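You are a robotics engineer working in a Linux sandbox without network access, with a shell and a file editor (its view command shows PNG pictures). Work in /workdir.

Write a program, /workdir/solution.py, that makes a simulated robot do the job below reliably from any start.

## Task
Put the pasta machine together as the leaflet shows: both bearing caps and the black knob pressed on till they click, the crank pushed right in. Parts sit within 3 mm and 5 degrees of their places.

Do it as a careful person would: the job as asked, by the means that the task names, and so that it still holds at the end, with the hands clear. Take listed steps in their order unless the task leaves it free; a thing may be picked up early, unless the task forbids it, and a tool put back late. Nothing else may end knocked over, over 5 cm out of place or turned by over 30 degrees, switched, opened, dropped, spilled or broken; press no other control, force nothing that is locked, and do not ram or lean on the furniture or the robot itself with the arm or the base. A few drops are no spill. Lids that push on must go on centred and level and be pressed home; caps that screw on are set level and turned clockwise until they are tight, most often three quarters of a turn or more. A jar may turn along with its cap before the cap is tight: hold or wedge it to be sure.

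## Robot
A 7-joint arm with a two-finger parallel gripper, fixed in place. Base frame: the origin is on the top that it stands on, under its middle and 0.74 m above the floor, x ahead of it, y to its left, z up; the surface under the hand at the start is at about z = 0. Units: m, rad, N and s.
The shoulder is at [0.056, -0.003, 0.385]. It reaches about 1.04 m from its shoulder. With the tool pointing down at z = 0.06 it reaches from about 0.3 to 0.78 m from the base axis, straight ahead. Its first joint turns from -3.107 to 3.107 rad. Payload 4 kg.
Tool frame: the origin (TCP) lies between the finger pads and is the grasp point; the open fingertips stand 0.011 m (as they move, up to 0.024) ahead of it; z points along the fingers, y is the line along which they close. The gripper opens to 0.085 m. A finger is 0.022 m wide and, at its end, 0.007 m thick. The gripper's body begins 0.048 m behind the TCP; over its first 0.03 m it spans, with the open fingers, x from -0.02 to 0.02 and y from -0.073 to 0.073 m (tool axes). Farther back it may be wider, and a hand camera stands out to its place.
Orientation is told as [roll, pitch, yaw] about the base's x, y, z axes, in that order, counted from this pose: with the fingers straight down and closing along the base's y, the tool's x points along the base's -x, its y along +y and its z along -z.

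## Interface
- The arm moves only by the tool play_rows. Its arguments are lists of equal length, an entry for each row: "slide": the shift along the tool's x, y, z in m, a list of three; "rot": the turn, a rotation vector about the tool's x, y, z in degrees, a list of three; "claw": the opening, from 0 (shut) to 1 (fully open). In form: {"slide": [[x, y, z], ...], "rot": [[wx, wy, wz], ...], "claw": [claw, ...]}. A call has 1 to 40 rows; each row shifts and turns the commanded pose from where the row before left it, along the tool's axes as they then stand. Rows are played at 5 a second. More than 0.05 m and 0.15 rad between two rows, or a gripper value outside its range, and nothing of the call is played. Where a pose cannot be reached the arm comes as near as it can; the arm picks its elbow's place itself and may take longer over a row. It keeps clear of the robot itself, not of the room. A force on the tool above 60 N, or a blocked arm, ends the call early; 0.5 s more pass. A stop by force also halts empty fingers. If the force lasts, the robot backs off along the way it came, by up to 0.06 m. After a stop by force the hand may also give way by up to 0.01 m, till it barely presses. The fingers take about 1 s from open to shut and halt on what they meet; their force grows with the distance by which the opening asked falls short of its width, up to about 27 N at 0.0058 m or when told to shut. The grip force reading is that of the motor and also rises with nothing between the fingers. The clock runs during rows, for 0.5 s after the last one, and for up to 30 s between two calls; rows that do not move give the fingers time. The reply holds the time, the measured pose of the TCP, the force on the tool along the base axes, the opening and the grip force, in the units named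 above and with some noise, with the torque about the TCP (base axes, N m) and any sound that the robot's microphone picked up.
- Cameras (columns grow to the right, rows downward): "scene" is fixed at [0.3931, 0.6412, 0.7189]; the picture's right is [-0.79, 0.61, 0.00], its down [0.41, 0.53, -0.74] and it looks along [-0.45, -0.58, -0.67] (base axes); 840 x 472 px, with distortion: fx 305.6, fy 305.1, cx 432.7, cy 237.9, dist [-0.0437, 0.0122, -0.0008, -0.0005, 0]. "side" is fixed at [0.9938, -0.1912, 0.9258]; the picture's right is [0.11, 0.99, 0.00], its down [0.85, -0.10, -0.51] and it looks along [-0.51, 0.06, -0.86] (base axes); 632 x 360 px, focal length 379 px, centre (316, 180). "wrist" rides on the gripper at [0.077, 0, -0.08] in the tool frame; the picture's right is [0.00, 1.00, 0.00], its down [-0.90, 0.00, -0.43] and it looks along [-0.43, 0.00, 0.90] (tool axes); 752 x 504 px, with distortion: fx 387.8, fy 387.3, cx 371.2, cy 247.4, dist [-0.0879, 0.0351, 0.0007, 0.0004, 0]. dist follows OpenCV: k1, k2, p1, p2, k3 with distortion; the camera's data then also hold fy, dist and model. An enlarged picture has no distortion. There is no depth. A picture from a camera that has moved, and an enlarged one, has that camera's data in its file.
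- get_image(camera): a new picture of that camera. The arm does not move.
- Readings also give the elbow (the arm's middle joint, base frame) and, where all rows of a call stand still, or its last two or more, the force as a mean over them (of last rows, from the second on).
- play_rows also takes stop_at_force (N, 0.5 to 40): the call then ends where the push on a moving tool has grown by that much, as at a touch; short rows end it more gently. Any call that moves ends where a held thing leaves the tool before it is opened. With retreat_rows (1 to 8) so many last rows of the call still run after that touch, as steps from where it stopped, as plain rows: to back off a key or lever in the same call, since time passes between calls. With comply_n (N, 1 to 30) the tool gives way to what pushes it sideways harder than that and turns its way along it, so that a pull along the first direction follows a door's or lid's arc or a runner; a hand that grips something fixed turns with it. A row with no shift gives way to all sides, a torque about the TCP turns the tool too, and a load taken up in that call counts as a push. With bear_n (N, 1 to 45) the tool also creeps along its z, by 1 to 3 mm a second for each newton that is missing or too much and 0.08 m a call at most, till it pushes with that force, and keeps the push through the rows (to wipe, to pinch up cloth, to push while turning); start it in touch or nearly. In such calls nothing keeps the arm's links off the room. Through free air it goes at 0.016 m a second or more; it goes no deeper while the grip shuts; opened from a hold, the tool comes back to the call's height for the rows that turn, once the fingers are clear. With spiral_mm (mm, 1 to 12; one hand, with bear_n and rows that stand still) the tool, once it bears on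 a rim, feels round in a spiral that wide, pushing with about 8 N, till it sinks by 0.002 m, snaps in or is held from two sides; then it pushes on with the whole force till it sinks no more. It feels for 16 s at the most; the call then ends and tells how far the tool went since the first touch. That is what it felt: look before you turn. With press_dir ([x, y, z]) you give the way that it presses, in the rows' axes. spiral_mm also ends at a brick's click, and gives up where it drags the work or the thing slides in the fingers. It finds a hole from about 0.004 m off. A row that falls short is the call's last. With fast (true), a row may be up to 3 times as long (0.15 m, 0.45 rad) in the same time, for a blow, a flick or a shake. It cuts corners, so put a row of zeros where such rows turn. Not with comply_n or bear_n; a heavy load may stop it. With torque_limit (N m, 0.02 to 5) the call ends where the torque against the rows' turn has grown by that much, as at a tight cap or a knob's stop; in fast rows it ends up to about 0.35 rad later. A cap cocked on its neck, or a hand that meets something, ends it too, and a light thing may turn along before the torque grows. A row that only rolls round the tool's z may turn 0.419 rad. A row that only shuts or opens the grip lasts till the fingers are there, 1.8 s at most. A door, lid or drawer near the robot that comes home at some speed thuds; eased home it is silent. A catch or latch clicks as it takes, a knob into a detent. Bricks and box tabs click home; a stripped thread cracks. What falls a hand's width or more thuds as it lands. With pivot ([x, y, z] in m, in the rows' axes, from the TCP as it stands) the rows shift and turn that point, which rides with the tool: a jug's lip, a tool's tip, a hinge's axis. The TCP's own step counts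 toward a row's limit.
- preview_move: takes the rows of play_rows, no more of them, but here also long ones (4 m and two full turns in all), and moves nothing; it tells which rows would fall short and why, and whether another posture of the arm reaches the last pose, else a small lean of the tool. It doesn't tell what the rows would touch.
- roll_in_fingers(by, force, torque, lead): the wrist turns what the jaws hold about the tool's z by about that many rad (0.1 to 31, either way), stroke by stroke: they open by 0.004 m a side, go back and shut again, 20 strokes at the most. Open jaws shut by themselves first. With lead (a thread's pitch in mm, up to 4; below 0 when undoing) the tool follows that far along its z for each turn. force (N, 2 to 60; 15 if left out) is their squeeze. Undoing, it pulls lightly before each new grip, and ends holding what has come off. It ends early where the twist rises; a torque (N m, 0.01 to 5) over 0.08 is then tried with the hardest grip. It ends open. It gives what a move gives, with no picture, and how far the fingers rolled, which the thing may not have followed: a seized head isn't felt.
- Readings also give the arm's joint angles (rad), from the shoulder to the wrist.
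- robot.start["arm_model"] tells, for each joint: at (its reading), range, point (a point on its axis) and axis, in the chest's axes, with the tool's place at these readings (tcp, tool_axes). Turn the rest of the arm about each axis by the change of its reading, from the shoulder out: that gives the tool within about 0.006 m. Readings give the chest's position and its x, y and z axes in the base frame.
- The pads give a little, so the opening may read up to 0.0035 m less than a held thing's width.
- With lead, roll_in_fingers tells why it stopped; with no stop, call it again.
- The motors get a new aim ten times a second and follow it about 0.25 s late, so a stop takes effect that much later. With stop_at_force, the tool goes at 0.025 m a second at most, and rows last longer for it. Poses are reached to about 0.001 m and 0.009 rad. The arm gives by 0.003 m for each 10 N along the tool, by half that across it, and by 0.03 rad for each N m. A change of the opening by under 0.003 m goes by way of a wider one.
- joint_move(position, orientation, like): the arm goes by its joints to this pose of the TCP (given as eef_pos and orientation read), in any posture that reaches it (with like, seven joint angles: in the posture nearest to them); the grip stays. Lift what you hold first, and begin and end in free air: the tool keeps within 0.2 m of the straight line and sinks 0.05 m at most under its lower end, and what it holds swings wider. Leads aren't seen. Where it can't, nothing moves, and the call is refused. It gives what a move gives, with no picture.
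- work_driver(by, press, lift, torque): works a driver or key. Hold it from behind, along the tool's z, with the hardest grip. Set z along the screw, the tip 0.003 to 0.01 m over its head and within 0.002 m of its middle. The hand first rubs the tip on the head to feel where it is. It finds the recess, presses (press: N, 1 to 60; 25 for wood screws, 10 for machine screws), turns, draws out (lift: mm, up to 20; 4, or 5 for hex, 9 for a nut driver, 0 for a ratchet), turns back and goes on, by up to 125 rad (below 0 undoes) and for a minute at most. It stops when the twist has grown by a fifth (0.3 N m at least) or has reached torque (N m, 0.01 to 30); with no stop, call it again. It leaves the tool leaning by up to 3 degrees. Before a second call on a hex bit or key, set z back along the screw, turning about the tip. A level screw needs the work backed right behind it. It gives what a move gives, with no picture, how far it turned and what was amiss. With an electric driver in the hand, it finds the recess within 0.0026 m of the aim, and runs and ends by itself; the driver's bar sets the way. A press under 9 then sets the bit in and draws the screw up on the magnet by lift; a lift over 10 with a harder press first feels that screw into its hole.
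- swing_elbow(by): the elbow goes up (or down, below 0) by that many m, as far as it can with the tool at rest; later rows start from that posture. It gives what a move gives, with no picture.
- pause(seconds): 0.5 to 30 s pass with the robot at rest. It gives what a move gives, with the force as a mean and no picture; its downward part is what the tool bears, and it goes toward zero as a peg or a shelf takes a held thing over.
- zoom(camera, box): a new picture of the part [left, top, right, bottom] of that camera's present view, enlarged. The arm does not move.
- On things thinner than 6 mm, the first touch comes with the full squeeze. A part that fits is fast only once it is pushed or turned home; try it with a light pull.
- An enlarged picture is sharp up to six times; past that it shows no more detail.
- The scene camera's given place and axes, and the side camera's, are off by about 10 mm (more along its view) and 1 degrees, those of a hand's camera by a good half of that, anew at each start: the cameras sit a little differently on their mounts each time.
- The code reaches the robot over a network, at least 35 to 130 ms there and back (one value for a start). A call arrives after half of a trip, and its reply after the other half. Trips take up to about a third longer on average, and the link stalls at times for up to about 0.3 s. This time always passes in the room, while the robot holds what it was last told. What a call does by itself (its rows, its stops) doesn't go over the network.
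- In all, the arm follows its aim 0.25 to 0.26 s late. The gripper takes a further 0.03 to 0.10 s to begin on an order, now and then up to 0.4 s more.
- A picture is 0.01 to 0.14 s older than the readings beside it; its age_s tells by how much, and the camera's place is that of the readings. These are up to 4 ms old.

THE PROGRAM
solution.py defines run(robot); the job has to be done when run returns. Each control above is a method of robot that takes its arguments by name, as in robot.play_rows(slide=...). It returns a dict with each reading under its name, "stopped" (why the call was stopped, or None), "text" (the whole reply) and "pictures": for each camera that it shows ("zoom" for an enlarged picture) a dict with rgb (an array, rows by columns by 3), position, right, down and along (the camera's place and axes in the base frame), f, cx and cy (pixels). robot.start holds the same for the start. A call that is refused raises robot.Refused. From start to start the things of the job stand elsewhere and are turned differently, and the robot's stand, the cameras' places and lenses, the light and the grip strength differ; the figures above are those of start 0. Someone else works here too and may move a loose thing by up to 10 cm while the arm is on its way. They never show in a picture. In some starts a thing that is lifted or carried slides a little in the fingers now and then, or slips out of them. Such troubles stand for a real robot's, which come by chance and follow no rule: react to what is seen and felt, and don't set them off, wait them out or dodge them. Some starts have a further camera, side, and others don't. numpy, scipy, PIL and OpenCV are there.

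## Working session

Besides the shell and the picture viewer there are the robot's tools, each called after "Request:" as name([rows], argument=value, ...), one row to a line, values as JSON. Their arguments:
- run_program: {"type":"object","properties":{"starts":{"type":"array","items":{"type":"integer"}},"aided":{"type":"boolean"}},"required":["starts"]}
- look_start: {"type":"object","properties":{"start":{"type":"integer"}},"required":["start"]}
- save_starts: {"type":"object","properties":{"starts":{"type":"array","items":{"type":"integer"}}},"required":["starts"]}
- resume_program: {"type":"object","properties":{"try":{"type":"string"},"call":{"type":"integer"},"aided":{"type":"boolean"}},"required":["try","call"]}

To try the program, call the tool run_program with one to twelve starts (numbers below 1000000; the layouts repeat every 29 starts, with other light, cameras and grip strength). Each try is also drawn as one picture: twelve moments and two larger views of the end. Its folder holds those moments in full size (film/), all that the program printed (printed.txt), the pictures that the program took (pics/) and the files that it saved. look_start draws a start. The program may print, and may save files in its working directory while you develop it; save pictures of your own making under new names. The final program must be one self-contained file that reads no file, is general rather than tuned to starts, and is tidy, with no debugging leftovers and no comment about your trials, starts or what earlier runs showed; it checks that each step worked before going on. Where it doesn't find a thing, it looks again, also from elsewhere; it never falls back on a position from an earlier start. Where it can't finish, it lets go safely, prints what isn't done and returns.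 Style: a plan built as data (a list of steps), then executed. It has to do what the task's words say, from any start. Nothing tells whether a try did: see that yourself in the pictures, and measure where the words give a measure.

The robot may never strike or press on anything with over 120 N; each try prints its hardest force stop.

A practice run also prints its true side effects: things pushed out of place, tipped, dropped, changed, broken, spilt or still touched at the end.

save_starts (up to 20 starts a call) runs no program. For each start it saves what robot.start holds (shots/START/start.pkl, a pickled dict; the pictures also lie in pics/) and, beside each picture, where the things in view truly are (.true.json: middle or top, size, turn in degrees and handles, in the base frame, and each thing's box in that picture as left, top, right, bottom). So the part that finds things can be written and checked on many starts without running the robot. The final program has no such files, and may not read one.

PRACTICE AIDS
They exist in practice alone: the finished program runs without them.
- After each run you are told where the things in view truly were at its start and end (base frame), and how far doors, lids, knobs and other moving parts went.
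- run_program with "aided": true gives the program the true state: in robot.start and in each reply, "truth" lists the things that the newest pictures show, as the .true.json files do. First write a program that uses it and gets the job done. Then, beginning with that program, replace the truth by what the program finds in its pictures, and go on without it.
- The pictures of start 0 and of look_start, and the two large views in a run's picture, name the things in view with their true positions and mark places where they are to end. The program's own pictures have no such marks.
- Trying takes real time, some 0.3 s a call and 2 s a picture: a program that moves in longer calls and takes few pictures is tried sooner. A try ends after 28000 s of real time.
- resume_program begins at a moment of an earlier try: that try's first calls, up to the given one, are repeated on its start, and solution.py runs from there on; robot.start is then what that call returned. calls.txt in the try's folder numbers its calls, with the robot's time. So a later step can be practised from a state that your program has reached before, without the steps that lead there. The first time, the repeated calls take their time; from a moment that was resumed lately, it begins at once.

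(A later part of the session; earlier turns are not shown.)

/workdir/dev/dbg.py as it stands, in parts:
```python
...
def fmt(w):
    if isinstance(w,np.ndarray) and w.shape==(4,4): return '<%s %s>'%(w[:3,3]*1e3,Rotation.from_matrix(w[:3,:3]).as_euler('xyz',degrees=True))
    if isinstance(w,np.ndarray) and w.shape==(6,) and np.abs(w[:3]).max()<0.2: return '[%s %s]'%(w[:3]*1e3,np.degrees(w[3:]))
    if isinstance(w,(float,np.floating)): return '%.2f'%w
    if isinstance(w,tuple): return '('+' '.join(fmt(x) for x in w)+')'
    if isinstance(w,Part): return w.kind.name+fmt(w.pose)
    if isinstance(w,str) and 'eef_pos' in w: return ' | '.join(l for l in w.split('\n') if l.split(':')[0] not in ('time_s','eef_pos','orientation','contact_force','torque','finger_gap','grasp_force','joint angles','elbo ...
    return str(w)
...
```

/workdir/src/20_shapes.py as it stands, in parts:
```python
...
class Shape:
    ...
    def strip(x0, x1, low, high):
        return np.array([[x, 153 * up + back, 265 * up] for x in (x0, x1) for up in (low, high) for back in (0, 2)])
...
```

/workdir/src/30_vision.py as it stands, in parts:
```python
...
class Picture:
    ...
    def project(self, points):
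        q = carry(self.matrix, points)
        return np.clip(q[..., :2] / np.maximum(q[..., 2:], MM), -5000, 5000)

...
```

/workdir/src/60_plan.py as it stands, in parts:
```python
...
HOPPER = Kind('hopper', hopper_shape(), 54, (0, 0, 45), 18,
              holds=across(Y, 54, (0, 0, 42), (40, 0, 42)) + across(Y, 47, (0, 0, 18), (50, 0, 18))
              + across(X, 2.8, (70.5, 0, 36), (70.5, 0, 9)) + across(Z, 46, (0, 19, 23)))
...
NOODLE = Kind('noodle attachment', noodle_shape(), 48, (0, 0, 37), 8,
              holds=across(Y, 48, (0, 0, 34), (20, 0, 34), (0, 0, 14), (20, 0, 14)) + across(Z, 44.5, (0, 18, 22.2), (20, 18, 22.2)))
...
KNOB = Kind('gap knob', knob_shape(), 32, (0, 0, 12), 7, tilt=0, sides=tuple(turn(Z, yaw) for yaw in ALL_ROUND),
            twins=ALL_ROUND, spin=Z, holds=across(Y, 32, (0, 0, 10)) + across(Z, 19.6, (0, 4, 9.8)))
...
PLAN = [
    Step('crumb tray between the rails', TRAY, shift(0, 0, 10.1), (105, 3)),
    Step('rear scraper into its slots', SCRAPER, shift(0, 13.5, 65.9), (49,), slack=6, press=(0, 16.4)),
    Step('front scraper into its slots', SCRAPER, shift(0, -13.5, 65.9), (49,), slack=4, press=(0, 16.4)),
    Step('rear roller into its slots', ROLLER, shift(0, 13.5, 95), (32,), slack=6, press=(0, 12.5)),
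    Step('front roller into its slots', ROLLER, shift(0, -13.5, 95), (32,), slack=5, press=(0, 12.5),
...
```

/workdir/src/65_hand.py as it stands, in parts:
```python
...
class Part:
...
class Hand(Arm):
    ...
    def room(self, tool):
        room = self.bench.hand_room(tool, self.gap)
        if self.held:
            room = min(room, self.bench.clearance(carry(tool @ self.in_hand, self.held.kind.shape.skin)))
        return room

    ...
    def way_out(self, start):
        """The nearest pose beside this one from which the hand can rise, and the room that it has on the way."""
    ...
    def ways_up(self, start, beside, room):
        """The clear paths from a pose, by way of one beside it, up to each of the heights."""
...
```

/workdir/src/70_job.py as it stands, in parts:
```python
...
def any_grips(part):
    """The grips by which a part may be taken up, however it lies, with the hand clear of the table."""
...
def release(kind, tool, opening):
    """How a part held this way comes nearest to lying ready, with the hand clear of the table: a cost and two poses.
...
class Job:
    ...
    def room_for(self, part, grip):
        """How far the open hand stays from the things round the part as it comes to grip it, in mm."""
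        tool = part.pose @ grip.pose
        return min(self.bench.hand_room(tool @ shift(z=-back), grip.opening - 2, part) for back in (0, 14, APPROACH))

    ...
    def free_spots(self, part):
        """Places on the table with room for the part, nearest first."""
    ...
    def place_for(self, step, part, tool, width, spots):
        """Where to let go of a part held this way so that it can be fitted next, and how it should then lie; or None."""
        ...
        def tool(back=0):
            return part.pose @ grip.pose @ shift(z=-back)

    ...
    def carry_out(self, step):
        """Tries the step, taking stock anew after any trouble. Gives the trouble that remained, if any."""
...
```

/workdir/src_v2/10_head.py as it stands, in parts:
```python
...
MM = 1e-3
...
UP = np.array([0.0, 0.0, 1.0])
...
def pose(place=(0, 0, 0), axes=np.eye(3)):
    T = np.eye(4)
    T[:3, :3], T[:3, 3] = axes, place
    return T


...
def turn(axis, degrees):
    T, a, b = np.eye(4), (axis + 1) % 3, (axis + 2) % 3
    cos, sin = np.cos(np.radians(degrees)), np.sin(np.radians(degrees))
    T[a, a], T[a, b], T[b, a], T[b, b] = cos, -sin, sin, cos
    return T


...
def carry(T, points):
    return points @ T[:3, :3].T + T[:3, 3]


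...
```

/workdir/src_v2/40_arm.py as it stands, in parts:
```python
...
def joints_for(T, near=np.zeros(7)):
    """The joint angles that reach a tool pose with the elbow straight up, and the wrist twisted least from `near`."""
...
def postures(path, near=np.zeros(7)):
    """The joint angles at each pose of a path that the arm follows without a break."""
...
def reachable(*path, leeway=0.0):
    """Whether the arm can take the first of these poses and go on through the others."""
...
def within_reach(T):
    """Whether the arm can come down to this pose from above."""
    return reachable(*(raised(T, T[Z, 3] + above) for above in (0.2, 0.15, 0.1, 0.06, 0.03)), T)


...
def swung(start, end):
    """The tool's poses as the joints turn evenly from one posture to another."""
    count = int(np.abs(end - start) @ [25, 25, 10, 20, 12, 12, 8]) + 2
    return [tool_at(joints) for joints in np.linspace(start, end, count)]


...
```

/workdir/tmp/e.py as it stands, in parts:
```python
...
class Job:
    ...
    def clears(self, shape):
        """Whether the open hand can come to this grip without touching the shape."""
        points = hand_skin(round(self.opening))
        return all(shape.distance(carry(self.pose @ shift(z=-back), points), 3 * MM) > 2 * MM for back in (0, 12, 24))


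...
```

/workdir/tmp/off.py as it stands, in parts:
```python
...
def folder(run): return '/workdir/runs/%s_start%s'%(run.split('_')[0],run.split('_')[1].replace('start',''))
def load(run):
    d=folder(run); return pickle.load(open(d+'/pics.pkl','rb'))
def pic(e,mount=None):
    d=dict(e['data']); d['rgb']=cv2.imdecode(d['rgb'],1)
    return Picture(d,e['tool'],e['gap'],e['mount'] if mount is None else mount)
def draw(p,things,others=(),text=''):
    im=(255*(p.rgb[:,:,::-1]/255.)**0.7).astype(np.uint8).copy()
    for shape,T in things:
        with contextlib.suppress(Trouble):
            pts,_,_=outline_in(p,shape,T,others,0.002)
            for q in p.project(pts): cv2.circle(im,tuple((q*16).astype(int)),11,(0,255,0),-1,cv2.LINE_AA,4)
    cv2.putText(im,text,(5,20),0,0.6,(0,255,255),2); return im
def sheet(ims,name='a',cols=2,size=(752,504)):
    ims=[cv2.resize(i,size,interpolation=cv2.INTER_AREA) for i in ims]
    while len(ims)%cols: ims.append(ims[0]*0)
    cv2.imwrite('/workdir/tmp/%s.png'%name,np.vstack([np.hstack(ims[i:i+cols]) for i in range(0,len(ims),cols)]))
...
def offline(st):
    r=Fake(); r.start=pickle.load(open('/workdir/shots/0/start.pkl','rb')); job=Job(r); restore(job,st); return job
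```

Request:
run_program(starts=[0,1,2,3], aided=true)

```text
start 0: the program ran to its end; ended at 539 s after 200 calls; force stops 0; side effects: none; picture: runs/026_start0/film.png
truly, at the start (base frame, m): crumb tray middle [0.391, 0.101, 0.01], turned 142.0 degrees; scraper middle [0.745, -0.231, 0.012], turned 124.0 degrees; steel roller middle [0.66, -0.338, 0.02], turned 40.0 degrees; scraper middle [0.703, -0.27, 0.012], turned 138.0 degrees; steel roller middle [0.615, -0.376, 0.02], turned 40.0 degrees; hopper middle [0.582, -0.459, 0.023], turned 129.0 degrees; hopper lid middle [0.325, 0.04, 0.017], turned 143.0 degrees; noodle attachment middle [0.223, 0.017, 0.026], turned 130.0 degrees; crank middle [0.187, -0.269, 0.009], turned 138.0 degrees; bearing cap middle [0.545, -0.098, 0.021], turned -151.0 degrees; bearing cap middle [0.571, -0.031, 0.021], turned -151.0 degrees; gap knob middle [0.623, -0.089, 0.01], turned -47.0 degrees; leaflet middle [0.394, -0.508, 0.133], turned 132.0 degrees; pasta machine frame middle [0.455, -0.172, 0.058], turned 135.0 degrees
truly, at the end (base frame, m): crumb tray middle [0.191, -0.175, 0.01], turned 164.0 degrees; scraper middle [0.745, -0.231, 0.012], turned 124.0 degrees; steel roller middle [0.66, -0.338, 0.02], turned 40.0 degrees; scraper middle [0.703, -0.27, 0.012], turned 138.0 degrees; steel roller middle [0.615, -0.376, 0.02], turned 40.0 degrees; hopper middle [0.582, -0.459, 0.023], turned 129.0 degrees; hopper lid middle [0.325, 0.04, 0.017], turned 143.0 degrees; noodle attachment middle [0.223, 0.017, 0.026], turned 130.0 degrees; crank middle [0.187, -0.269, 0.009], turned 138.0 degrees; bearing cap middle [0.545, -0.098, 0.021], turned -151.0 degrees; bearing cap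 middle [0.571, -0.031, 0.021], turned -151.0 degrees; gap knob middle [0.623, -0.089, 0.01], turned -47.0 degrees; pasta machine frame middle [0.455, -0.172, 0.058], turned 135.0 degrees
CASE crumb tray 180
43 TROUBLE crumb tray bet - it is not where it was
  hunt crumb tray views 10 err 1 tilt 0 true 0 at [ 289. -185.   11.]
  hunt crumb tray None {(0.19, -0.18, 0.01)}
113 TROUBLE crumb tray bet - there is no clear way
 righting 114
  hunt crumb tray None {(0.19, -0.18, 0.01)}
127 TROUBLE crumb tray bet - there is no clear way
  hunt crumb tray None {(0.19, -0.18, 0.01)}
141 TROUBLE crumb tray bet - there is no clear way
  hunt crumb tray None {(0.19, -0.18, 0.01)}
155 TROUBLE crumb tray bet - there is no clear way
  hunt crumb tray None {(0.19, -0.18, 0.01)}
169 TROUBLE crumb tray bet - there is no clear way
  hunt crumb tray None {(0.19, -0.18, 0.01)}
183 TROUBLE crumb tray bet - there is no clear way
 FAILED
CASE bearing cap y
solution.py:1584: UserWarning: Gimbal lock detected. Setting third angle to zero since it is not possible to uniquely determine all angles.
  note('righting', part, len(options), cost, grip.cost, grip.pose, grip.width, self.room_for(part, grip), release(part.kind, grip.pose, grip.opening)[1])
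184 TROUBLE left bearing c - there is no clear way
  hunt bearing cap None set()
185 TROUBLE left bearing c - there is no clear way
  hunt bearing cap None set()
186 TROUBLE left bearing c - there is no clear way
 righting 187
  hunt bearing cap None set()
187 TROUBLE left bearing c - there is no clear way
  hunt bearing cap None set()
188 TROUBLE left bearing c - there is no clear way
  hunt bearing cap None set()
189 TROUBLE left bearing c - there is no clear way
  hunt bearing cap None set()
190 TROUBLE left bearing c - there is no clear way
  hunt bearing cap None set()
191 TROUBLE left bearing c - there is no clear way
 FAILED
CASE scraper 90
192 TROUBLE rear scraper i - there is no clear way
  hunt scraper None set()
193 TROUBLE rear scraper i - there is no clear way
  hunt scraper None set()
194 TROUBLE rear scraper i - there is no clear way
 righting 195
  hunt scraper None set()
195 TROUBLE rear scraper i - there is no clear way
  hunt scraper None set()
196 TROUBLE rear scraper i - there is no clear way
  hunt scraper None set()
197 TROUBLE rear scraper i - there is no clear way
  hunt scraper None set()
198 TROUBLE rear scraper i - there is no clear way
  hunt scraper None set()
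199 TROUBLE rear scraper i - there is no clear way
 FAILED

start 1: the program ran to its end; ended at 1109 s after 416 calls; force stops 0; side effects: none; picture: runs/026_start1/film.png
truly, at the start (base frame, m): crumb tray middle [0.405, 0.116, 0.01], turned 133.0 degrees; scraper middle [0.76, -0.251, 0.012], turned 130.0 degrees; steel roller middle [0.677, -0.342, 0.02], turned 45.0 degrees; scraper middle [0.727, -0.303, 0.012], turned 129.0 degrees; steel roller middle [0.635, -0.385, 0.02], turned 45.0 degrees; hopper middle [0.559, -0.495, 0.023], turned 150.0 degrees; hopper lid middle [0.296, 0.062, 0.017], turned 133.0 degrees; noodle attachment middle [0.19, 0.026, 0.026], turned 129.0 degrees; crank middle [0.158, -0.159, 0.009], turned 129.0 degrees; bearing cap middle [0.579, -0.045, 0.021], turned -148.0 degrees; bearing cap middle [0.502, -0.039, 0.021], turned -140.0 degrees; gap knob middle [0.612, -0.154, 0.01], turned -25.0 degrees; leaflet middle [0.286, -0.475, 0.133], turned 137.0 degrees; pasta machine frame middle [0.455, -0.173, 0.058], turned 135.0 degrees
truly, at the end (base frame, m): crumb tray middle [0.405, 0.116, 0.01], turned 133.0 degrees; scraper middle [0.76, -0.251, 0.012], turned 130.0 degrees; steel roller middle [0.677, -0.342, 0.02], turned 45.0 degrees; scraper middle [0.727, -0.303, 0.012], turned 129.0 degrees; steel roller middle [0.635, -0.385, 0.02], turned 45.0 degrees; hopper middle [0.58, -0.451, 0.022], turned 111.0 degrees; hopper lid middle [0.265, 0.062, 0.017], turned 123.0 degrees; noodle attachment middle [0.19, 0.026, 0.026], turned 129.0 degrees; crank middle [0.158, -0.159, 0.009], turned 129.0 degrees; bearing cap middle [0.579, -0.045, 0.021], turned -148.0 degrees; bearing cap middle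 [0.503, -0.035, 0.021], turned -145.0 degrees; gap knob middle [0.375, -0.009, 0.01], turned 113.0 degrees; pasta machine frame middle [0.455, -0.173, 0.058], turned 135.0 degrees
CASE gap knob 180
45 TROUBLE knob on till i - the robot refused: it found no way there; nothing moved
  hunt gap knob None {(0.47, -0.03, 0.02)}
75 TROUBLE knob on till i - there is no clear way
  hunt gap knob views 10 err 0 tilt 89 true 90 at [  78. -131.   16.]
 righting 151
  hunt gap knob views 10 err 2 tilt 1 true 180 at [163. -79.  12.]
 RIGHTED after 0
CASE hopper 90
  hunt hopper views 10 err 1 tilt 79 true 79 at [-279.  130.   22.]
 righting 241
  hunt hopper views 10 err 1 tilt 79 true 79 at [-294.   89.   22.]
300 TROUBLE hopper onto th - there is no way to hold it
301 TROUBLE hopper onto th - there is no way to hold it
302 TROUBLE hopper onto th - there is no way to hold it
303 TROUBLE hopper onto th - there is no way to hold it
 FAILED
CASE hopper lid 130
  hunt hopper lid None {(0.26, 0.06, 0.02)}
340 TROUBLE lid onto the h - the robot refused: it found no way there; nothing moved
  hunt hopper lid None {(0.26, 0.06, 0.02)}
351 TROUBLE lid onto the h - the robot refused: it found no way there; nothing moved
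 righting 352
  hunt hopper lid None {(0.26, 0.06, 0.02)}
362 TROUBLE lid onto the h - the robot refused: it found no way there; nothing moved
  hunt hopper lid None {(0.26, 0.06, 0.02)}
373 TROUBLE lid onto the h - the robot refused: it found no way there; nothing moved
  hunt hopper lid None {(0.26, 0.06, 0.02)}
384 TROUBLE lid onto the h - the robot refused: it found no way there; nothing moved
  hunt hopper lid None {(0.26, 0.06, 0.02)}
395 TROUBLE lid onto the h - the robot refused: it found no way there; nothing moved
  hunt hopper lid None {(0.26, 0.06, 0.02)}
406 TROUBLE lid onto the h - the robot refused: it found no way there; nothing moved
 FAILED

start 2: the program ran to its end; ended at 1062 s after 404 calls; force stops 0; side effects: none; picture: runs/026_start2/film.png
truly, at the start (base frame, m): crumb tray middle [0.358, 0.158, 0.01], turned 138.0 degrees; scraper middle [0.754, -0.272, 0.012], turned 131.0 degrees; steel roller middle [0.689, -0.342, 0.02], turned 42.0 degrees; scraper middle [0.716, -0.288, 0.012], turned 135.0 degrees; steel roller middle [0.644, -0.382, 0.02], turned 42.0 degrees; hopper middle [0.537, -0.459, 0.023], turned 148.0 degrees; hopper lid middle [0.292, 0.069, 0.017], turned 135.0 degrees; noodle attachment middle [0.23, 0.018, 0.026], turned 139.0 degrees; crank middle [0.182, -0.157, 0.009], turned 139.0 degrees; bearing cap middle [0.617, -0.086, 0.021], turned -163.0 degrees; bearing cap middle [0.515, -0.006, 0.021], turned -113.0 degrees; gap knob middle [0.637, -0.185, 0.01], turned -69.0 degrees; pasta machine frame middle [0.455, -0.172, 0.058], turned 135.0 degrees; roller rest middle [0.667, -0.362, 0.007], turned 132.0 degrees
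truly, at the end (base frame, m): crumb tray middle [0.358, 0.158, 0.01], turned 138.0 degrees; scraper middle [0.754, -0.272, 0.012], turned 131.0 degrees; steel roller middle [0.689, -0.342, 0.02], turned 42.0 degrees; scraper middle [0.716, -0.288, 0.012], turned 135.0 degrees; steel roller middle [0.644, -0.382, 0.02], turned 42.0 degrees; hopper middle [0.27, -0.13, 0.054], turned 101.0 degrees; hopper lid middle [0.292, 0.069, 0.017], turned 135.0 degrees; noodle attachment middle [0.256, -0.057, 0.024], turned 167.0 degrees; crank middle [0.182, -0.157, 0.009], turned 139.0 degrees; bearing cap middle [0.617, -0.086, 0.021], turned -163.0 degrees; bearing cap middle [0.492, -0.009, 0.021], turned 15.0 degrees; gap knob middle [0.637, -0.185, 0.01], turned -69.0 degrees; pasta machine frame middle [0.455, -0.172, 0.058], turned 135.0 degrees
CASE noodle attachment 90
  hunt noodle attachment None {(0.25, -0.07, 0.02)}
67 TROUBLE noodle attachm - the robot refused: it found no way there; nothing moved
  hunt noodle attachment None {(0.25, -0.07, 0.02)}
79 TROUBLE noodle attachm - the robot refused: it found no way there; nothing moved
 righting 80
  hunt noodle attachment None {(0.25, -0.07, 0.02)}
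91 TROUBLE noodle attachm - the robot refused: it found no way there; nothing moved
  hunt noodle attachment None {(0.25, -0.07, 0.02)}
103 TROUBLE noodle attachm - the robot refused: it found no way there; nothing moved
  hunt noodle attachment None {(0.25, -0.07, 0.02)}
115 TROUBLE noodle attachm - the robot refused: it found no way there; nothing moved
  hunt noodle attachment None {(0.25, -0.07, 0.02)}
127 TROUBLE noodle attachm - the robot refused: it found no way there; nothing moved
  hunt noodle attachment None {(0.25, -0.07, 0.02)}
139 TROUBLE noodle attachm - the robot refused: it found no way there; nothing moved
 FAILED
CASE bearing cap 90
  hunt bearing cap views 10 err 0 tilt 90 true 90 at [  98. -170.   27.]
 righting 211
  hunt bearing cap views 10 err 0 tilt 1 true 0 at [  80. -161.   21.]
 RIGHTED after 1
CASE hopper 180
  hunt hopper None {(0.27, -0.13, 0.05)}
323 TROUBLE hopper onto th - the robot refused: it found no way there; nothing moved
  hunt hopper None {(0.27, -0.13, 0.05)}
334 TROUBLE hopper onto th - the robot refused: it found no way there; nothing moved
 righting 335
  hunt hopper None {(0.27, -0.13, 0.05)}
345 TROUBLE hopper onto th - the robot refused: it found no way there; nothing moved
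  hunt hopper None {(0.27, -0.13, 0.05)}
356 TROUBLE hopper onto th - the robot refused: it found no way there; nothing moved
  hunt hopper None {(0.27, -0.13, 0.05)}
367 TROUBLE hopper onto th - the robot refused: it found no way there; nothing moved
  hunt hopper None {(0.27, -0.13, 0.05)}
378 TROUBLE hopper onto th - the robot refused: it found no way there; nothing moved
  hunt hopper None {(0.27, -0.13, 0.05)}
389 TROUBLE hopper onto th - the robot refused: it found no way there; nothing moved
 FAILED

start 3: the program ran to its end; ended at 1421 s after 525 calls; force stops 0; side effects: none; picture: runs/026_start3/film.png
truly, at the start (base frame, m): crumb tray middle [0.342, 0.151, 0.01], turned 125.0 degrees; scraper middle [0.781, -0.273, 0.012], turned 149.0 degrees; steel roller middle [0.666, -0.322, 0.02], turned 48.0 degrees; scraper middle [0.718, -0.297, 0.012], turned 134.0 degrees; steel roller middle [0.625, -0.367, 0.02], turned 48.0 degrees; hopper middle [0.599, -0.474, 0.023], turned 128.0 degrees; hopper lid middle [0.331, 0.029, 0.017], turned 131.0 degrees; noodle attachment middle [0.238, 0.003, 0.026], turned 133.0 degrees; crank middle [0.136, -0.2, 0.009], turned 144.0 degrees; bearing cap middle [0.554, -0.073, 0.021], turned -129.0 degrees; bearing cap middle [0.438, 0.029, 0.021], turned -147.0 degrees; gap knob middle [0.645, -0.112, 0.01], turned -47.0 degrees; pasta machine frame middle [0.455, -0.173, 0.058], turned 135.0 degrees
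truly, at the end (base frame, m): crumb tray middle [0.333, 0.111, 0.01], turned -42.0 degrees; scraper middle [0.781, -0.273, 0.012], turned 149.0 degrees; steel roller middle [0.666, -0.322, 0.02], turned 48.0 degrees; scraper middle [0.718, -0.297, 0.012], turned 134.0 degrees; steel roller middle [0.625, -0.367, 0.02], turned 48.0 degrees; hopper middle [0.599, -0.474, 0.023], turned 128.0 degrees; hopper lid middle [0.33, 0.027, 0.017], turned 132.0 degrees; noodle attachment middle [0.267, -0.009, 0.026], turned -45.0 degrees; crank middle [0.136, -0.2, 0.009], turned 144.0 degrees; bearing cap middle [0.619, -0.12, 0.008], turned 40.0 degrees; bearing cap middle [0.438, 0.029, 0.021], turned -147.0 degrees; gap knob middle [0.624, -0.197, 0.01], turned 71.0 degrees; pasta machine frame middle [0.455, -0.173, 0.058], turned 135.0 degrees
CASE noodle attachment 180
46 TROUBLE noodle attachm - there is no clear way
  hunt noodle attachment None {(0.54, 0.0, 0.02)}
66 TROUBLE noodle attachm - there is no room for the hand
  hunt noodle attachment views 10 err 1 tilt 89 true 90 at [  54. -202.   24.]
 righting 142
  hunt noodle attachment None {(0.27, -0.01, 0.03)}
155 TROUBLE noodle attachm - the robot refused: it found no way there; nothing moved
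  hunt noodle attachment None {(0.27, -0.01, 0.03)}
167 TROUBLE noodle attachm - the robot refused: it found no way there; nothing moved
  hunt noodle attachment None {(0.27, -0.01, 0.03)}
179 TROUBLE noodle attachm - the robot refused: it found no way there; nothing moved
  hunt noodle attachment None {(0.27, -0.01, 0.03)}
191 TROUBLE noodle attachm - the robot refused: it found no way there; nothing moved
  hunt noodle attachment None {(0.27, -0.01, 0.03)}
203 TROUBLE noodle attachm - the robot refused: it found no way there; nothing moved
 FAILED
CASE gap knob 90
208 TROUBLE knob on till i - it is not where it was
  hunt gap knob views 10 err 1 tilt 1 true 0 at [-114. -207.   10.]
  hunt gap knob views 10 err 0 tilt 2 true 0 at [-137. -142.   10.]
 righting 317
  hunt gap knob views 10 err 0 tilt 1 true 0 at [-145. -122.   10.]
 RIGHTED after 0
CASE crumb tray 90
  hunt crumb tray views 10 err 1 tilt 0 true 0 at [ 284. -135.   11.]
  hunt crumb tray views 10 err 1 tilt 12 true 12 at [ 282. -131.   15.]
 righting 488
  hunt crumb tray views 10 err 1 tilt 0 true 0 at [ 279. -134.   11.]
 RIGHTED after 0
```

```bash
cd /workdir/runs && sed -n '/STEP/,$p' 026_start0/log.txt | grep -v sighting | head -62 | cut -c1-250 | tail -48
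```

```text
  69 192s travel 0.11 0.11 [0. 0. 0.] 8 [0. 0. 0.] 8 [ 0.73  0.65  0.02  2.42 -1.29 -0.23  0.26] [ 0.47  0.65  0.    2.2   0.    0.29 -0.  ]
  72 199s travel 0.11 0.11 [0. 0. 0.] 8 [0. 0. 0.] 8 [ 0.47  0.65  0.01  2.19 -0.03  0.3   0.03] [ 0.22  0.65  0.    2.42  1.31 -0.23 -0.28]
  75 205s travel 0.11 0.10 [0. 0. 0.] 8 [0. 0. 0.] 8 [ 0.16  0.65 -0.07  2.41  1.31 -0.18 -0.28] [ 0.18  0.93  0.    1.68 -0.28  1.02  2.85]
  79 217s righting crumb tray<[361.86 154.33   1.03] [ -0.19   0.14 -36.94]> 354 17.62 4.97 <[14.67  0.   22.31] [180. -50. 180.]> 56 8.42 <[-52.99   0.    73.09] [180. -60.   0.]>
  79 217s travel 0.10 0.10 [0. 0. 0.] 8 [0. 0. 0.] 8 [ 0.15  0.93 -0.06  1.68 -0.23  1.01  2.81] [-0.04  1.12  0.    1.48 -0.46  1.35  2.83]
  81 240s look crumb tray<[362.26 154.01   0.97] [ -0.18   0.13 -36.81]> #7 0.66 [[ 0.4  -0.31 -0.06] [ 0.   -0.01  0.13]]
  82 242s travel 0.10 0.07 [0. 0. 0.] 8 [0. 0. 0.] 8 [-0.08  1.12 -0.06  1.48 -0.41  1.33  2.8 ] [-0.02  1.16  0.    1.53 -0.49  1.26  2.87]
  86 245s look crumb tray<[362.61 153.71   0.85] [ -0.18   0.11 -36.82]> #8 0.73 [[ 0.35 -0.31 -0.12] [-0.01 -0.01 -0.01]]
  89 249s closed 56.20 26.60 [-0.9, 0.9, -0.4] [[-0.13 -0.43 -0.1 ] [-0.06  0.08  0.24]] [-0.11  1.26 -0.18  1.54 -0.36  1.1   2.77]
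  91 250s confirm 0.85 [[-0.48 -0.45 -0.01] [-0.06  0.04  0.2 ]] 0.87 [[-0.74 -0.36  1.18] [-0.05  0.01  0.41]]
  91 250s held crumb tray<[362.27 152.95  10.29] [ -0.3    0.15 -37.  ]> #9 0.85 [[-0.48 -0.45 -0.01] [-0.06  0.04  0.2 ]] 56.20 [-0.8, 0.2, -0.5]
  91 250s travel 0.12 0.21 [0. 0. 0.] 8 [0. 0. 0.] 8 [-0.11  1.24 -0.18  1.56 -0.36  1.11  2.77] [-0.55  1.01  0.    1.74  0.27  1.59  0.11]
  96 270s confirm 0.82 [[1.05 0.18 0.09] [-0.08  0.15 -0.08]] 0.81 [[1.81 0.2  0.61] [-0.13 -0.75 -0.08]]
  96 270s held crumb tray<[ 157.27 -167.24   91.17] [179.96 -60.21 -14.97]> #10 0.82 [[1.05 0.18 0.09] [-0.08  0.15 -0.08]] 56.20 [-0.2, 0.1, -0.9]
  98 273s aside False <[ 157.74 -166.64   72.84] [179.98 -60.02 -15.  ]> <[ 158.17 -167.48   74.2 ] [179.88 -59.92 -15.03]> 
  99 274s open 68.30 [-0.1, -0.7, -0.2] 
 101 279s travel 0.30 0.24 [0. 0. 0.] 8 [0. 0. 0.] 8 [-0.53  0.88  0.01  1.61  0.26  1.86  0.17] [-0.51  0.51  0.    1.94  0.22  1.19 -2.86]
 104 290s travel 0.24 0.34 [0. 0. 0.] 8 [0. 0. 0.] 8 [-0.48  0.52  0.05  1.93  0.2   1.19 -2.83] [ 0.2  -0.19  0.    2.4   0.55  1.15 -2.15]
 107 294s travel 0.34 0.24 [0. 0. 0.] 8 [0. 0. 0.] 8 [ 0.18 -0.19 -0.    2.4   0.55  1.15 -2.13] [-0.88  0.24  0.    2.23  0.    0.67 -0.  ]
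 110 302s travel 0.24 0.34 [0. 0. 0.] 8 [0. 0. 0.] 8 [-0.85  0.23  0.03  2.23 -0.01  0.68  0.01] [-1.96 -0.19  0.    2.4  -0.55  1.15  2.15]
 113 311s TROUBLE there is no clear way 
 114 312s travel 0.34 0.24 [0. 0. 0.] 8 [0. 0. 0.] 8 [-1.84 -0.12  0.11  2.35 -0.54  1.13  2.14] [-0.51  0.51  0.    1.94  0.22  1.19 -2.86]
 118 330s travel 0.24 0.34 [0. 0. 0.] 8 [0. 0. 0.] 8 [-0.47  0.52  0.06  1.93  0.2   1.18 -2.83] [ 0.2  -0.19  0.    2.4   0.55  1.15 -2.15]
 121 334s travel 0.34 0.24 [0. 0. 0.] 8 [0. 0. 0.] 8 [ 0.16 -0.19 -0.02  2.4   0.55  1.14 -2.14] [-0.88  0.24  0.    2.23  0.    0.67 -0.  ]
 124 342s travel 0.24 0.34 [0. 0. 0.] 8 [0. 0. 0.] 8 [-0.85  0.24  0.03  2.23 -0.    0.68  0.  ] [-1.96 -0.19  0.    2.4  -0.55  1.15  2.15]
 127 351s TROUBLE there is no clear way 
 128 352s travel 0.34 0.24 [0. 0. 0.] 8 [0. 0. 0.] 8 [-1.84 -0.12  0.11  2.35 -0.54  1.13  2.15] [-0.51  0.51  0.    1.94  0.22  1.19 -2.86]
 132 370s travel 0.24 0.34 [0. 0. 0.] 8 [0. 0. 0.] 8 [-0.48  0.52  0.05  1.93  0.2   1.19 -2.83] [ 0.2  -0.19  0.    2.4   0.55  1.15 -2.15]
 135 374s travel 0.34 0.24 [0. 0. 0.] 8 [0. 0. 0.] 8 [ 0.18 -0.18 -0.01  2.4   0.55  1.15 -2.14] [-0.88  0.24  0.    2.23  0.    0.67 -0.  ]
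 138 382s travel 0.24 0.34 [0. 0. 0.] 8 [0. 0. 0.] 8 [-0.82  0.23  0.07  2.23 -0.02  0.68  0.02] [-1.96 -0.19  0.    2.4  -0.55  1.15  2.15]
 141 390s TROUBLE there is no clear way 
 142 392s travel 0.34 0.24 [0. 0. 0.] 8 [0. 0. 0.] 8 [-1.84 -0.12  0.11  2.35 -0.54  1.13  2.14] [-0.51  0.51  0.    1.94  0.22  1.19 -2.86]
 146 409s travel 0.24 0.34 [0. 0. 0.] 8 [0. 0. 0.] 8 [-0.49  0.52  0.03  1.94  0.21  1.18 -2.84] [ 0.2  -0.19  0.    2.4   0.55  1.15 -2.15]
 149 414s travel 0.34 0.24 [0. 0. 0.] 8 [0. 0. 0.] 8 [ 0.19 -0.18 -0.    2.4   0.55  1.15 -2.15] [-0.88  0.24  0.    2.23  0.    0.67 -0.  ]
 152 422s travel 0.24 0.34 [0. 0. 0.] 8 [0. 0. 0.] 8 [-0.86  0.24  0.03  2.23 -0.01  0.68  0.02] [-1.96 -0.19  0.    2.4  -0.55  1.15  2.15]
 155 430s TROUBLE there is no clear way 
 156 432s travel 0.34 0.24 [0. 0. 0.] 8 [0. 0. 0.] 8 [-1.85 -0.12  0.1   2.35 -0.54  1.13  2.14] [-0.51  0.51  0.    1.94  0.22  1.19 -2.86]
 160 449s travel 0.24 0.34 [0. 0. 0.] 8 [0. 0. 0.] 8 [-0.48  0.51  0.05  1.94  0.2   1.18 -2.83] [ 0.2  -0.19  0.    2.4   0.55  1.15 -2.15]
 163 453s travel 0.34 0.24 [0. 0. 0.] 8 [0. 0. 0.] 8 [ 0.19 -0.19  0.01  2.4   0.55  1.15 -2.14] [-0.88  0.24  0.    2.23  0.    0.67 -0.  ]
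 166 462s travel 0.24 0.34 [0. 0. 0.] 8 [0. 0. 0.] 8 [-0.85  0.23  0.04  2.23 -0.01  0.67  0.01] [-1.96 -0.19  0.    2.4  -0.55  1.15  2.15]
 169 470s TROUBLE there is no clear way 
 170 471s travel 0.34 0.24 [0. 0. 0.] 8 [0. 0. 0.] 8 [-1.82 -0.12  0.13  2.35 -0.54  1.13  2.13] [-0.51  0.51  0.    1.94  0.22  1.19 -2.86]
 174 489s travel 0.24 0.34 [0. 0. 0.] 8 [0. 0. 0.] 8 [-0.49  0.52  0.04  1.93  0.2   1.18 -2.83] [ 0.2  -0.19  0.    2.4   0.55  1.15 -2.15]
 177 493s travel 0.34 0.24 [0. 0. 0.] 8 [0. 0. 0.] 8 [ 0.18 -0.19 -0.    2.4   0.55  1.15 -2.14] [-0.88  0.24  0.    2.23  0.    0.67 -0.  ]
 180 501s travel 0.24 0.34 [0. 0. 0.] 8 [0. 0. 0.] 8 [-0.85  0.23  0.03  2.24 -0.01  0.67  0.01] [-1.96 -0.19  0.    2.4  -0.55  1.15  2.15]
 183 510s TROUBLE there is no clear way 
 184 511s STEP left bearing cap on till it clicks
 184 511s righting bearing cap<[546.2  -98.51   0.  ] [ 0.    0.   29.26]> 704 4.99 4.63 <[-14.36   0.    30.29] [180. -60.  -0.]> 54 4.69 <[0.  0.  7.6] [-0. 90.  0.]>
```

```bash
cd /workdir/runs && for s in 1 2 3; do echo == $s; grep -B1 "TROUBLE the robot refused" 026_start$s/log.txt | grep travel | cut -c1-230 | awk '{k=$NF $(NF-1); if(!(k in s)){s[k]=1; print}}'; done; sed -n '/STEP/,$p' 026_start3/log.txt | grep -v sighting | head -22 | cut -c1-250
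```

```text
== 1
  44 99s travel 0.07 0.05 [0. 0. 0.] 8 [0. 0. 0.] 8 [0.   1.5  0.03 0.53 0.45 1.62 0.71] [ 0.18  1.57  0.    0.71  0.96  1.59 -2.4 ]
 339 921s travel 0.24 0.34 [0. 0. 0.] 8 [0. 0. 0.] 8 [ 0.35  0.27  0.02  2.17 -0.01  0.69  0.01] [-0.64 -0.15  0.    2.38 -0.58  1.1   2.08]
== 2
  65 158s travel 0.24 0.34 [0. 0. 0.] 8 [0. 0. 0.] 8 [-0.34  0.16  0.03  2.33 -0.01  0.65  0.02] [-1.65 -0.23  0.    2.43 -0.48  1.25  2.3 ]
 322 863s travel 0.24 0.34 [0. 0. 0.] 8 [0. 0. 0.] 8 [-0.31  0.2   0.    2.29  0.01  0.65  0.  ] [-1.49 -0.21  0.    2.42 -0.52  1.2   2.22]
== 3
 153 419s travel 0.24 0.34 [0. 0. 0.] 8 [0. 0. 0.] 8 [-0.02  0.18  0.04  2.31 -0.01  0.65  0.02] [-1.29 -0.22  0.    2.43 -0.5   1.22  2.26]
  31 79s STEP noodle attachment onto the front pins
  31 79s righting noodle attachment<[238.41   4.17   0.  ] [  0.     0.   132.63]> 848 17.14 1.52 <[15.13  0.   42.44] [180.  30. 180.]> 48 6.66 <[105.36   0.   104.81] [180.  75.  -0.]>
  31 79s travel 0.15 0.18 [0. 0. 0.] 8 [0. 0. 0.] 8 [-0.06  0.69 -0.    2.08  0.87  0.45  0.98] [-0.39  0.54  0.    2.28 -0.29  0.83 -0.18]
  36 94s look noodle attachment<[237.91   2.42  -0.1 ] [  0.    -0.07 133.  ]> #1 0.70 [[-0.48 -1.77 -0.1 ] [0.05 0.05 0.37]]
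  37 96s travel 0.13 0.09 [0. 0. 0.] 8 [0. 0. 0.] 8 [-0.41  0.68 -0.01  2.29 -0.33  0.68 -0.13] [-0.37  0.82  0.    2.33 -0.46  0.51  0.01]
  41 99s look noodle attachment<[238.13   2.59  -0.09] [ -0.02  -0.04 133.03]> #2 0.81 [[0.21 0.17 0.01] [-0.01 -0.04  0.03]]
  44 104s closed 47.80 42.20 [0.0, -0.3, 2.4] [[ 0.38 -0.07 -0.61] [-0.05 -0.16 -0.05]] [-0.42  0.98 -0.08  2.34 -0.51  0.33  0.06]
  46 105s confirm 0.78 [[-0.11  0.07 -0.5 ] [ 0.23 -0.11 -0.13]] 0.79 [[-0.03  0.05 -0.58] [-0.09 -0.08  0.01]]
  46 105s held noodle attachment<[237.96   2.76  10.76] [ -0.28  -0.15 133.03]> #3 0.78 [[-0.11  0.07 -0.5 ] [ 0.23 -0.11 -0.13]] 47.80 [-0.8, -0.1, -5.3]
  46 105s TROUBLE there is no clear way 
  46 105s travel 0.18 0.24 [0. 0. 0.] 8 [0. 0. 0.] 8 [-0.41  0.95 -0.07  2.35 -0.5   0.36  0.05] [ 0.03  0.95  0.    1.01  0.27  1.63 -2.63]
  51 127s HEARD ['heard: thud']
  52 128s travel 0.24 0.24 [0. 0. 0.] 8 [0. 0. 0.] 8 [ 0.03  0.95  0.01  1.01  0.26  1.63 -2.63] [ 0.22  0.43  0.    2.11  0.93  0.62 -1.99]
  56 134s travel 0.24 0.24 [0. 0. 0.] 8 [0. 0. 0.] 8 [ 0.23  0.43  0.02  2.11  0.92  0.61 -1.97] [-0.21  0.67  0.    1.45  0.    1.02  0.  ]
  59 142s travel 0.24 0.24 [0. 0. 0.] 8 [0. 0. 0.] 8 [-0.21  0.67  0.01  1.45 -0.    1.01  0.  ] [-0.63  0.43  0.    2.11 -0.93  0.62  1.99]
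  62 151s travel 0.24 0.24 [0. 0. 0.] 8 [0. 0. 0.] 8 [-0.66  0.43 -0.03  2.1  -0.91  0.61  1.97] [-0.44  0.95  0.    1.01 -0.27  1.63  2.63]
  66 158s TROUBLE there is no room for the hand 
  66 158s travel 0.33 0.28 [0. 0. 0.] 8 [0. 0. 0.] 8 [-0.46  0.95 -0.04  1.01 -0.24  1.63  2.62] [-0.7   0.83  0.    2.49 -0.09 -1.48 -0.03]
  73 197s confirm 0.12 [[ 0.21  0.19 -0.13] [-0.14  0.1  -0.19]] 0.13 [[5.15 0.56 2.69] [-0.85  4.2   0.46]]
  73 197s held noodle attachment<[ 479.65 -397.06  125.54] [-179.41   74.84  -44.8 ]> #6 0.12 [[ 0.21  0.19 -0.13] [-0.14  0.1  -0.19]] 84.80 [-0.3, 0.1, -0.4]
  75 200s aside False <[ 480.23 -397.26  105.06] [-177.95   74.98  -43.43]> <[ 481.2  -396.96  105.29] [-178.52   75.06  -43.75]> 
  76 202s open 60.60 [-0.6, 0.8, 0.4] 
```

```bash
cd /workdir/tmp && cat > hh.py <<'EOF'
from off import *
def hunts(run): return pickle.load(open(folder(run)+'/hunts.pkl','rb'))
def crop(P,c,r=60,size=300,things=()):
    c=P.project(np.array(c)).astype(int); im=draw(P,things); im=(255*(im/255.)**0.75).astype(np.uint8)
    return cv2.resize(cv2.copyMakeBorder(im,300,300,300,300,0)[c[1]+300-r:c[1]+300+r,c[0]+300-r:c[0]+300+r],(size,size),interpolation=cv2.INTER_CUBIC)
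if __name__=='__main__':
    ims=[]
    for run,i in (('026_1',1),('026_1',2),('026_3',None)):
        H=[h for h in hunts(run) if h['kind']=='gap knob']; h=H[i if i else -1]
        for p in h['pics'][5:]: ims.append(crop(pic(p),carry(h['pose'],KNOB.shape.middle),55,380))
    sheet(ims,cols=5,size=(380,380))
EOF
python3 hh.py; grep -A14 "STEP hopper" ../runs/026_start1/log.txt | grep -v sight | cut -c1-200 | head -3; grep -B12 -m1 "no way to hold" ../runs/026_start1/log.txt | cut -c1-200 | tail -6;  grep "righting hopper<" ../runs/026_start1/log.txt | cut -c1-250
```

```text
 185 507s STEP hopper onto the pins of the caps
 185 507s righting hopper<[ 559.64 -494.94    0.  ] [  0.     0.   149.98]> 1340 10.12 0.93 <[ 1.49 -0.   50.45] [180. -10. 180.]> 54 30.00 <[-1.84 10.46 21.74] [60.38 -4.98  1.32]>
 185 507s travel 0.18 0.15 [0. 0. 0.] 8 [0. 0. 0.] 8 [-0.33  0.79  0.01  1.74 -0.27  1.09  2.84] [-0.81  1.03  0.    1.02 -0.06  0.92  0.32]
 297 807s travel 0.11 0.12 [0. 0. 0.] 8 [0. 0. 0.] 8 [-0.98  1.   -0.02  1.4  -0.8   0.62  1.68] [-0.74  1.27  0.    0.54 -0.06  1.39  2.4 ]
 300 811s sighting hopper<[ 558.8  -459.32   18.07] [-78.98   0.02 -68.59]> 789.50 0.77 5.41 #33 #34
 300 811s sighting hopper<[ 558.8  -459.32   18.07] [-78.97   0.02 -68.59]> 789.12 0.76 5.41
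 300 811s sighting hopper<[ 558.8  -459.32   18.07] [-78.98   0.03 -68.58]> 788.90 0.76 5.41
 300 811s sighting hopper<[ 558.8  -459.32   18.05] [-78.96   0.02 -68.59]> 788.20 0.76 5.41
 300 811s TROUBLE there is no way to hold it 
 185 507s righting hopper<[ 559.64 -494.94    0.  ] [  0.     0.   149.98]> 1340 10.12 0.93 <[ 1.49 -0.   50.45] [180. -10. 180.]> 54 30.00 <[-1.84 10.46 21.74] [60.38 -4.98  1.32]>
 241 655s righting hopper<[ 524.83 -485.94   17.51] [ 78.96   0.25 136.02]> 607 12.60 4.14 <[ 7.72 25.48 23.  ] [ 90.   0. -50.]> 46 19.41 <[-3.08 -2.58 22.77] [ 13.17 -15.19  -1.76]>
```

View /workdir/tmp/a.png

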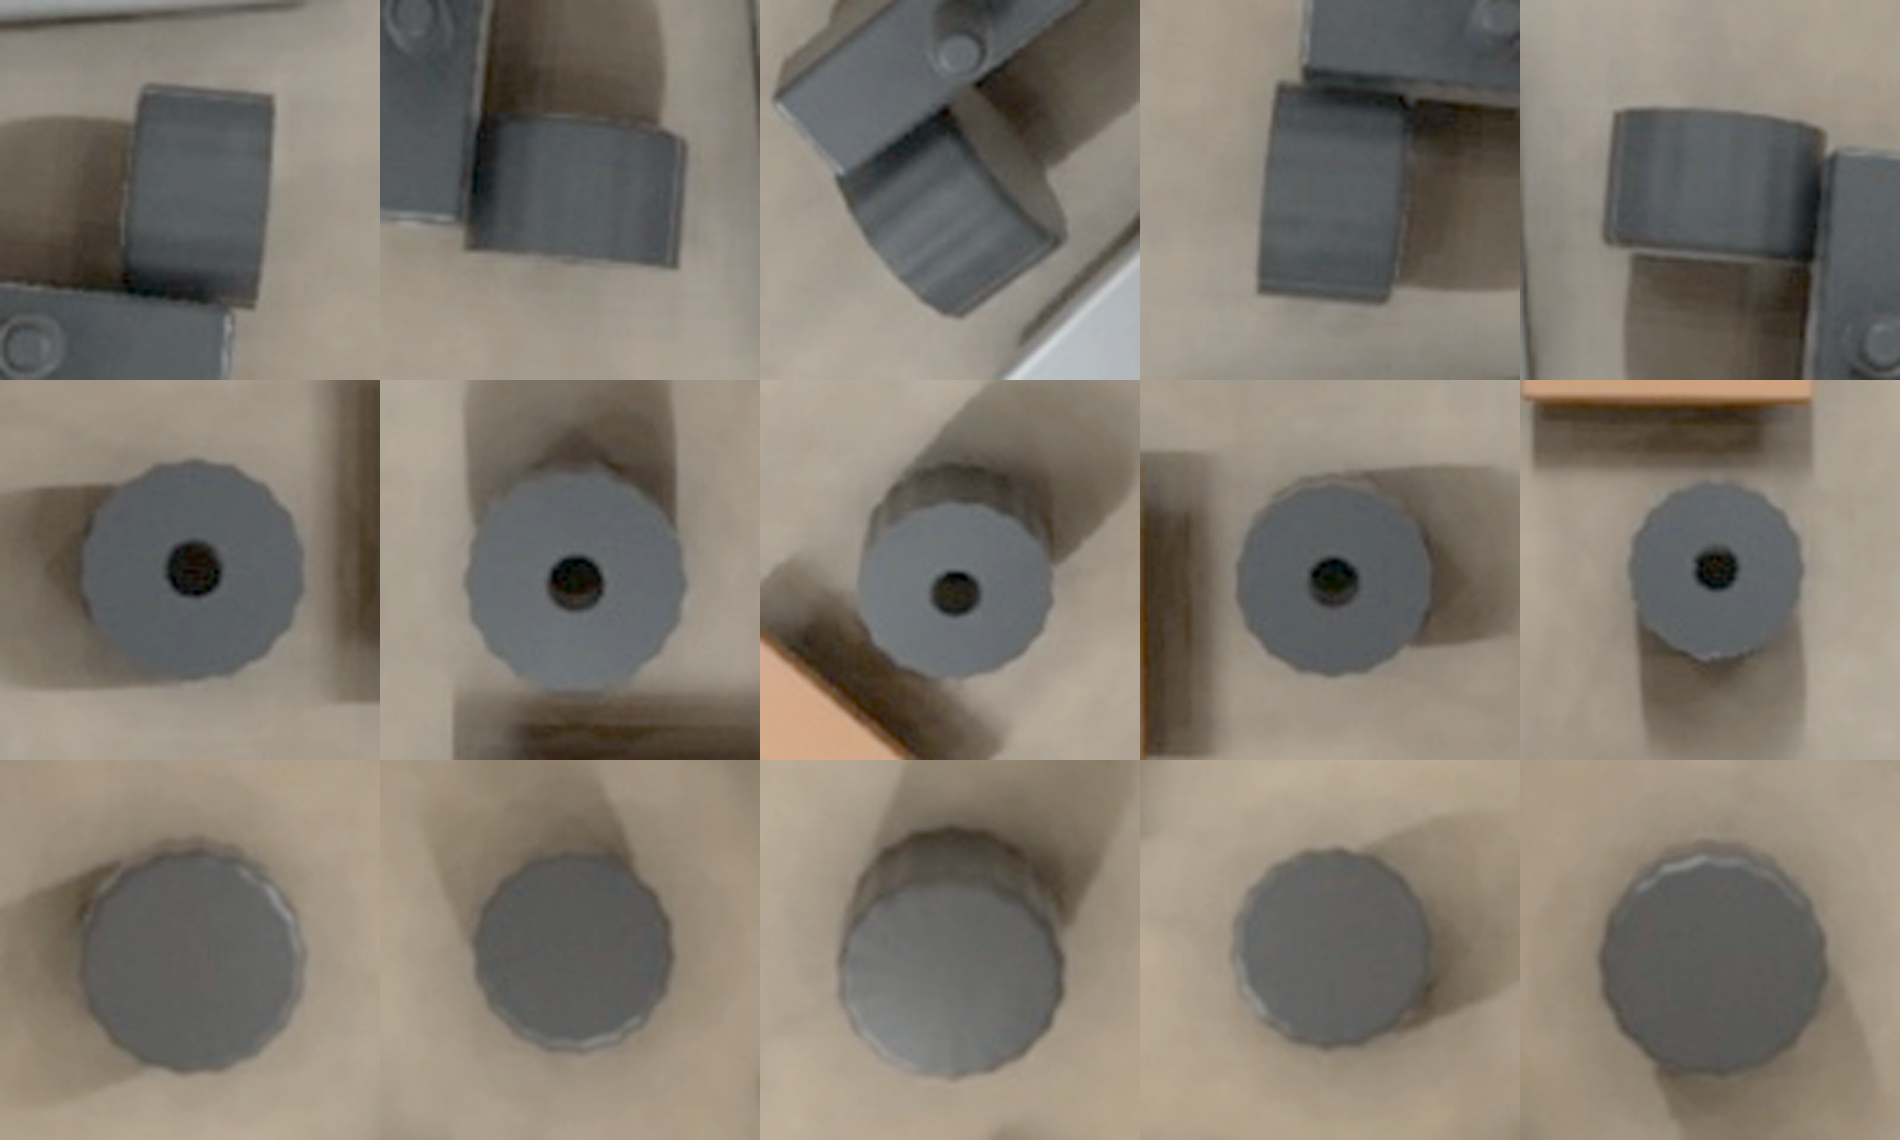

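```bash
cd /workdir/tmp && cat > z3.py <<'EOF'
from hh import *
import collections,re
G=Job.carry_out.__globals__; G['note']=lambda *w:None
job=offline(pickle.load(open(folder('026_1')+'/state_c300.pkl','rb'))); part=[p for p in job.bench.loose if p.kind is HOPPER][0]; step=PLAN[7]
c=collections.Counter(); ok=[]
for g in any_grips(part):
    T=part.pose@g.pose
    r='unreach' if not reachable(T) else 'self' if not g.clears(part.kind.shape) else 'within' if not within_reach(T) else 'room' if job.room_for(part,g)<=0 else 'ok'
    c[g.width,r]+=1
    if r=='ok': ok.append((g.cost+release(part.kind,g.pose,g.opening)[0],g))
print(sorted(c.items())); spots=job.free_spots(part); print(len(spots),'spots', {tuple(np.round(carry(inv(job.bench.frame),T[:3,3])[:2]/MM).astype(int).tolist()) for T in spots})
for cost,g in sorted(ok,key=lambda o:o[0])[:6]: print('%.1f'%cost,g.width,fmt(g.pose),fmt(release(part.kind,g.pose,g.opening)[1]),bool(job.place_for(step,part,g.pose,g.width,spots)))
leans=[]
for f in glob.glob('/workdir/runs/024_start*/log.txt'):
    for l in open(f):
        if ' travel ' in l: leans.append([float(x) for x in l.split('[')[-1].strip(']\n').split()]+[int(l.split()[0])])
leans=np.array(leans); print(leans[np.argsort(leans[:,1])[:14]]); print(leans[leans[:,7]<32][:,1].min())
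EOF
python3 z3.py
```

```text
[((2.8, 'self'), 266), ((2.8, 'unreach'), 217), ((46, 'ok'), 50), ((46, 'room'), 4), ((46, 'self'), 6), ((46, 'unreach'), 65), ((46, 'within'), 5)]
59 spots {(-160, 120), (40, 120), (-200, 160), (-240, 160), (0, 160), (-200, 120), (-40, 160), (-240, 120), (0, 120), (-40, 120), (-240, 80), (-280, 160), (-80, 160), (-120, 160), (-280, 120), (-80, 120), (-280, 80), (-320, 120), (-120, 120), (-320, 80), (-160, 160)}
9.8 46 <[  1.75 -28.93  23.  ] [-90.   0.  10.]> <[-0.49  2.78 12.73] [-24.67  -4.21   0.92]> False
9.8 46 <[ -1.75 -28.93  23.  ] [-90.   0. -10.]> <[ 0.49  2.78 12.73] [-24.67   4.21  -0.92]> False
10.1 46 <[ -0.   -29.08  23.  ] [-90.   0.   0.]> <[0.   2.4  8.95] [-30.   0.   0.]> False
10.1 46 <[  2.45 -32.87  23.  ] [-90.   0.  10.]> <[-0.49  2.78 12.73] [-24.67  -4.21   0.92]> False
10.1 46 <[ -2.45 -32.87  23.  ] [-90.   0. -10.]> <[ 0.49  2.78 12.73] [-24.67   4.21  -0.92]> False
10.4 46 <[ -3.45 -28.48  23.  ] [-90.   0. -20.]> <[ 1.33  3.65 17.5 ] [-23.66   8.31  -1.74]> False
[[  0.    -0.22   0.     1.6    0.     1.32  -0.     1.  ]
 [  0.    -0.22   0.     1.6    0.     1.32  -0.   381.  ]
 [  0.    -0.22   0.     1.6    0.     1.32  -0.   407.  ]
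 [  0.    -0.22   0.     1.6    0.     1.32  -0.   394.  ]
 [  0.    -0.22   0.     1.6    0.     1.32  -0.     1.  ]
 [  0.    -0.22   0.     1.6    0.     1.32  -0.   420.  ]
 [  0.    -0.22   0.     1.6    0.     1.32  -0.   433.  ]
 [  0.    -0.22   0.     1.6    0.     1.32  -0.     1.  ]
 [  0.    -0.22   0.     1.6    0.     1.32  -0.     1.  ]
 [  0.    -0.22   0.     1.6    0.     1.32  -0.   137.  ]
 [  0.    -0.22   0.     1.6    0.     1.32  -0.     0.  ]
 [  0.    -0.22   0.     1.6    0.     1.32  -0.     1.  ]
 [ -0.19  -0.07   0.     1.81   0.     1.23  -0.     7.  ]
 [ -0.19  -0.07   0.     1.81   0.     1.23  -0.     6.  ]]
-0.22
```

```bash
cd /workdir/tmp && cat > z3.py <<'EOF'
from hh import *
G=Job.carry_out.__globals__; G['note']=lambda *w:None
st=pickle.load(open(folder('026_3')+'/state_c46.pkl','rb')); job=offline(st); hand=job.hand; hand.tool=hand.aim; hand.joints=joints_for(hand.aim); hand.gap=47.8
object.__setattr__(NOODLE,'rests',(turn(X,180),)); job.fitting_grip=lambda *a:True
part=Part(NOODLE,hand.tool@hand.in_hand); tipped,_=job.place_for(PLAN[9],part,inv(hand.in_hand),48,job.free_spots(part))
goal=pose(UP*.02)@tipped@inv(hand.in_hand); print(fmt(goal),joints_for(goal),hand.room(goal))
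(leave, leaving), (arrive, arriving) = hand.way_out(hand.aim), hand.way_out(goal); print(leaving,arriving)
ups, downs = hand.ways_up(hand.aim, leave, leaving), hand.ways_up(goal, arrive, arriving); print(len(ups),len(downs))
for d in downs:
    r=[hand.room(T) for T in swung(postures(ups[-1],hand.joints)[-1],joints_for(d[-1]))]
    print('%.2f'%d[-1][2,3],reachable(*d[::-1],leeway=.08),joints_for(d[-1]),min(r),np.argmin(r),len(r))
EOF
python3 z3.py
```

```text
<[ 282.34 -246.71   99.88] [-177.89  -74.96  -77.74]> [ 0.28  1.66  0.    2.49 -1.36 -1.41 -1.04] 18.392645377996512
8 8
11 1
0.10 True [ 0.28  1.66  0.    2.49 -1.36 -1.41 -1.04] -104.85946043036118 88 122
```

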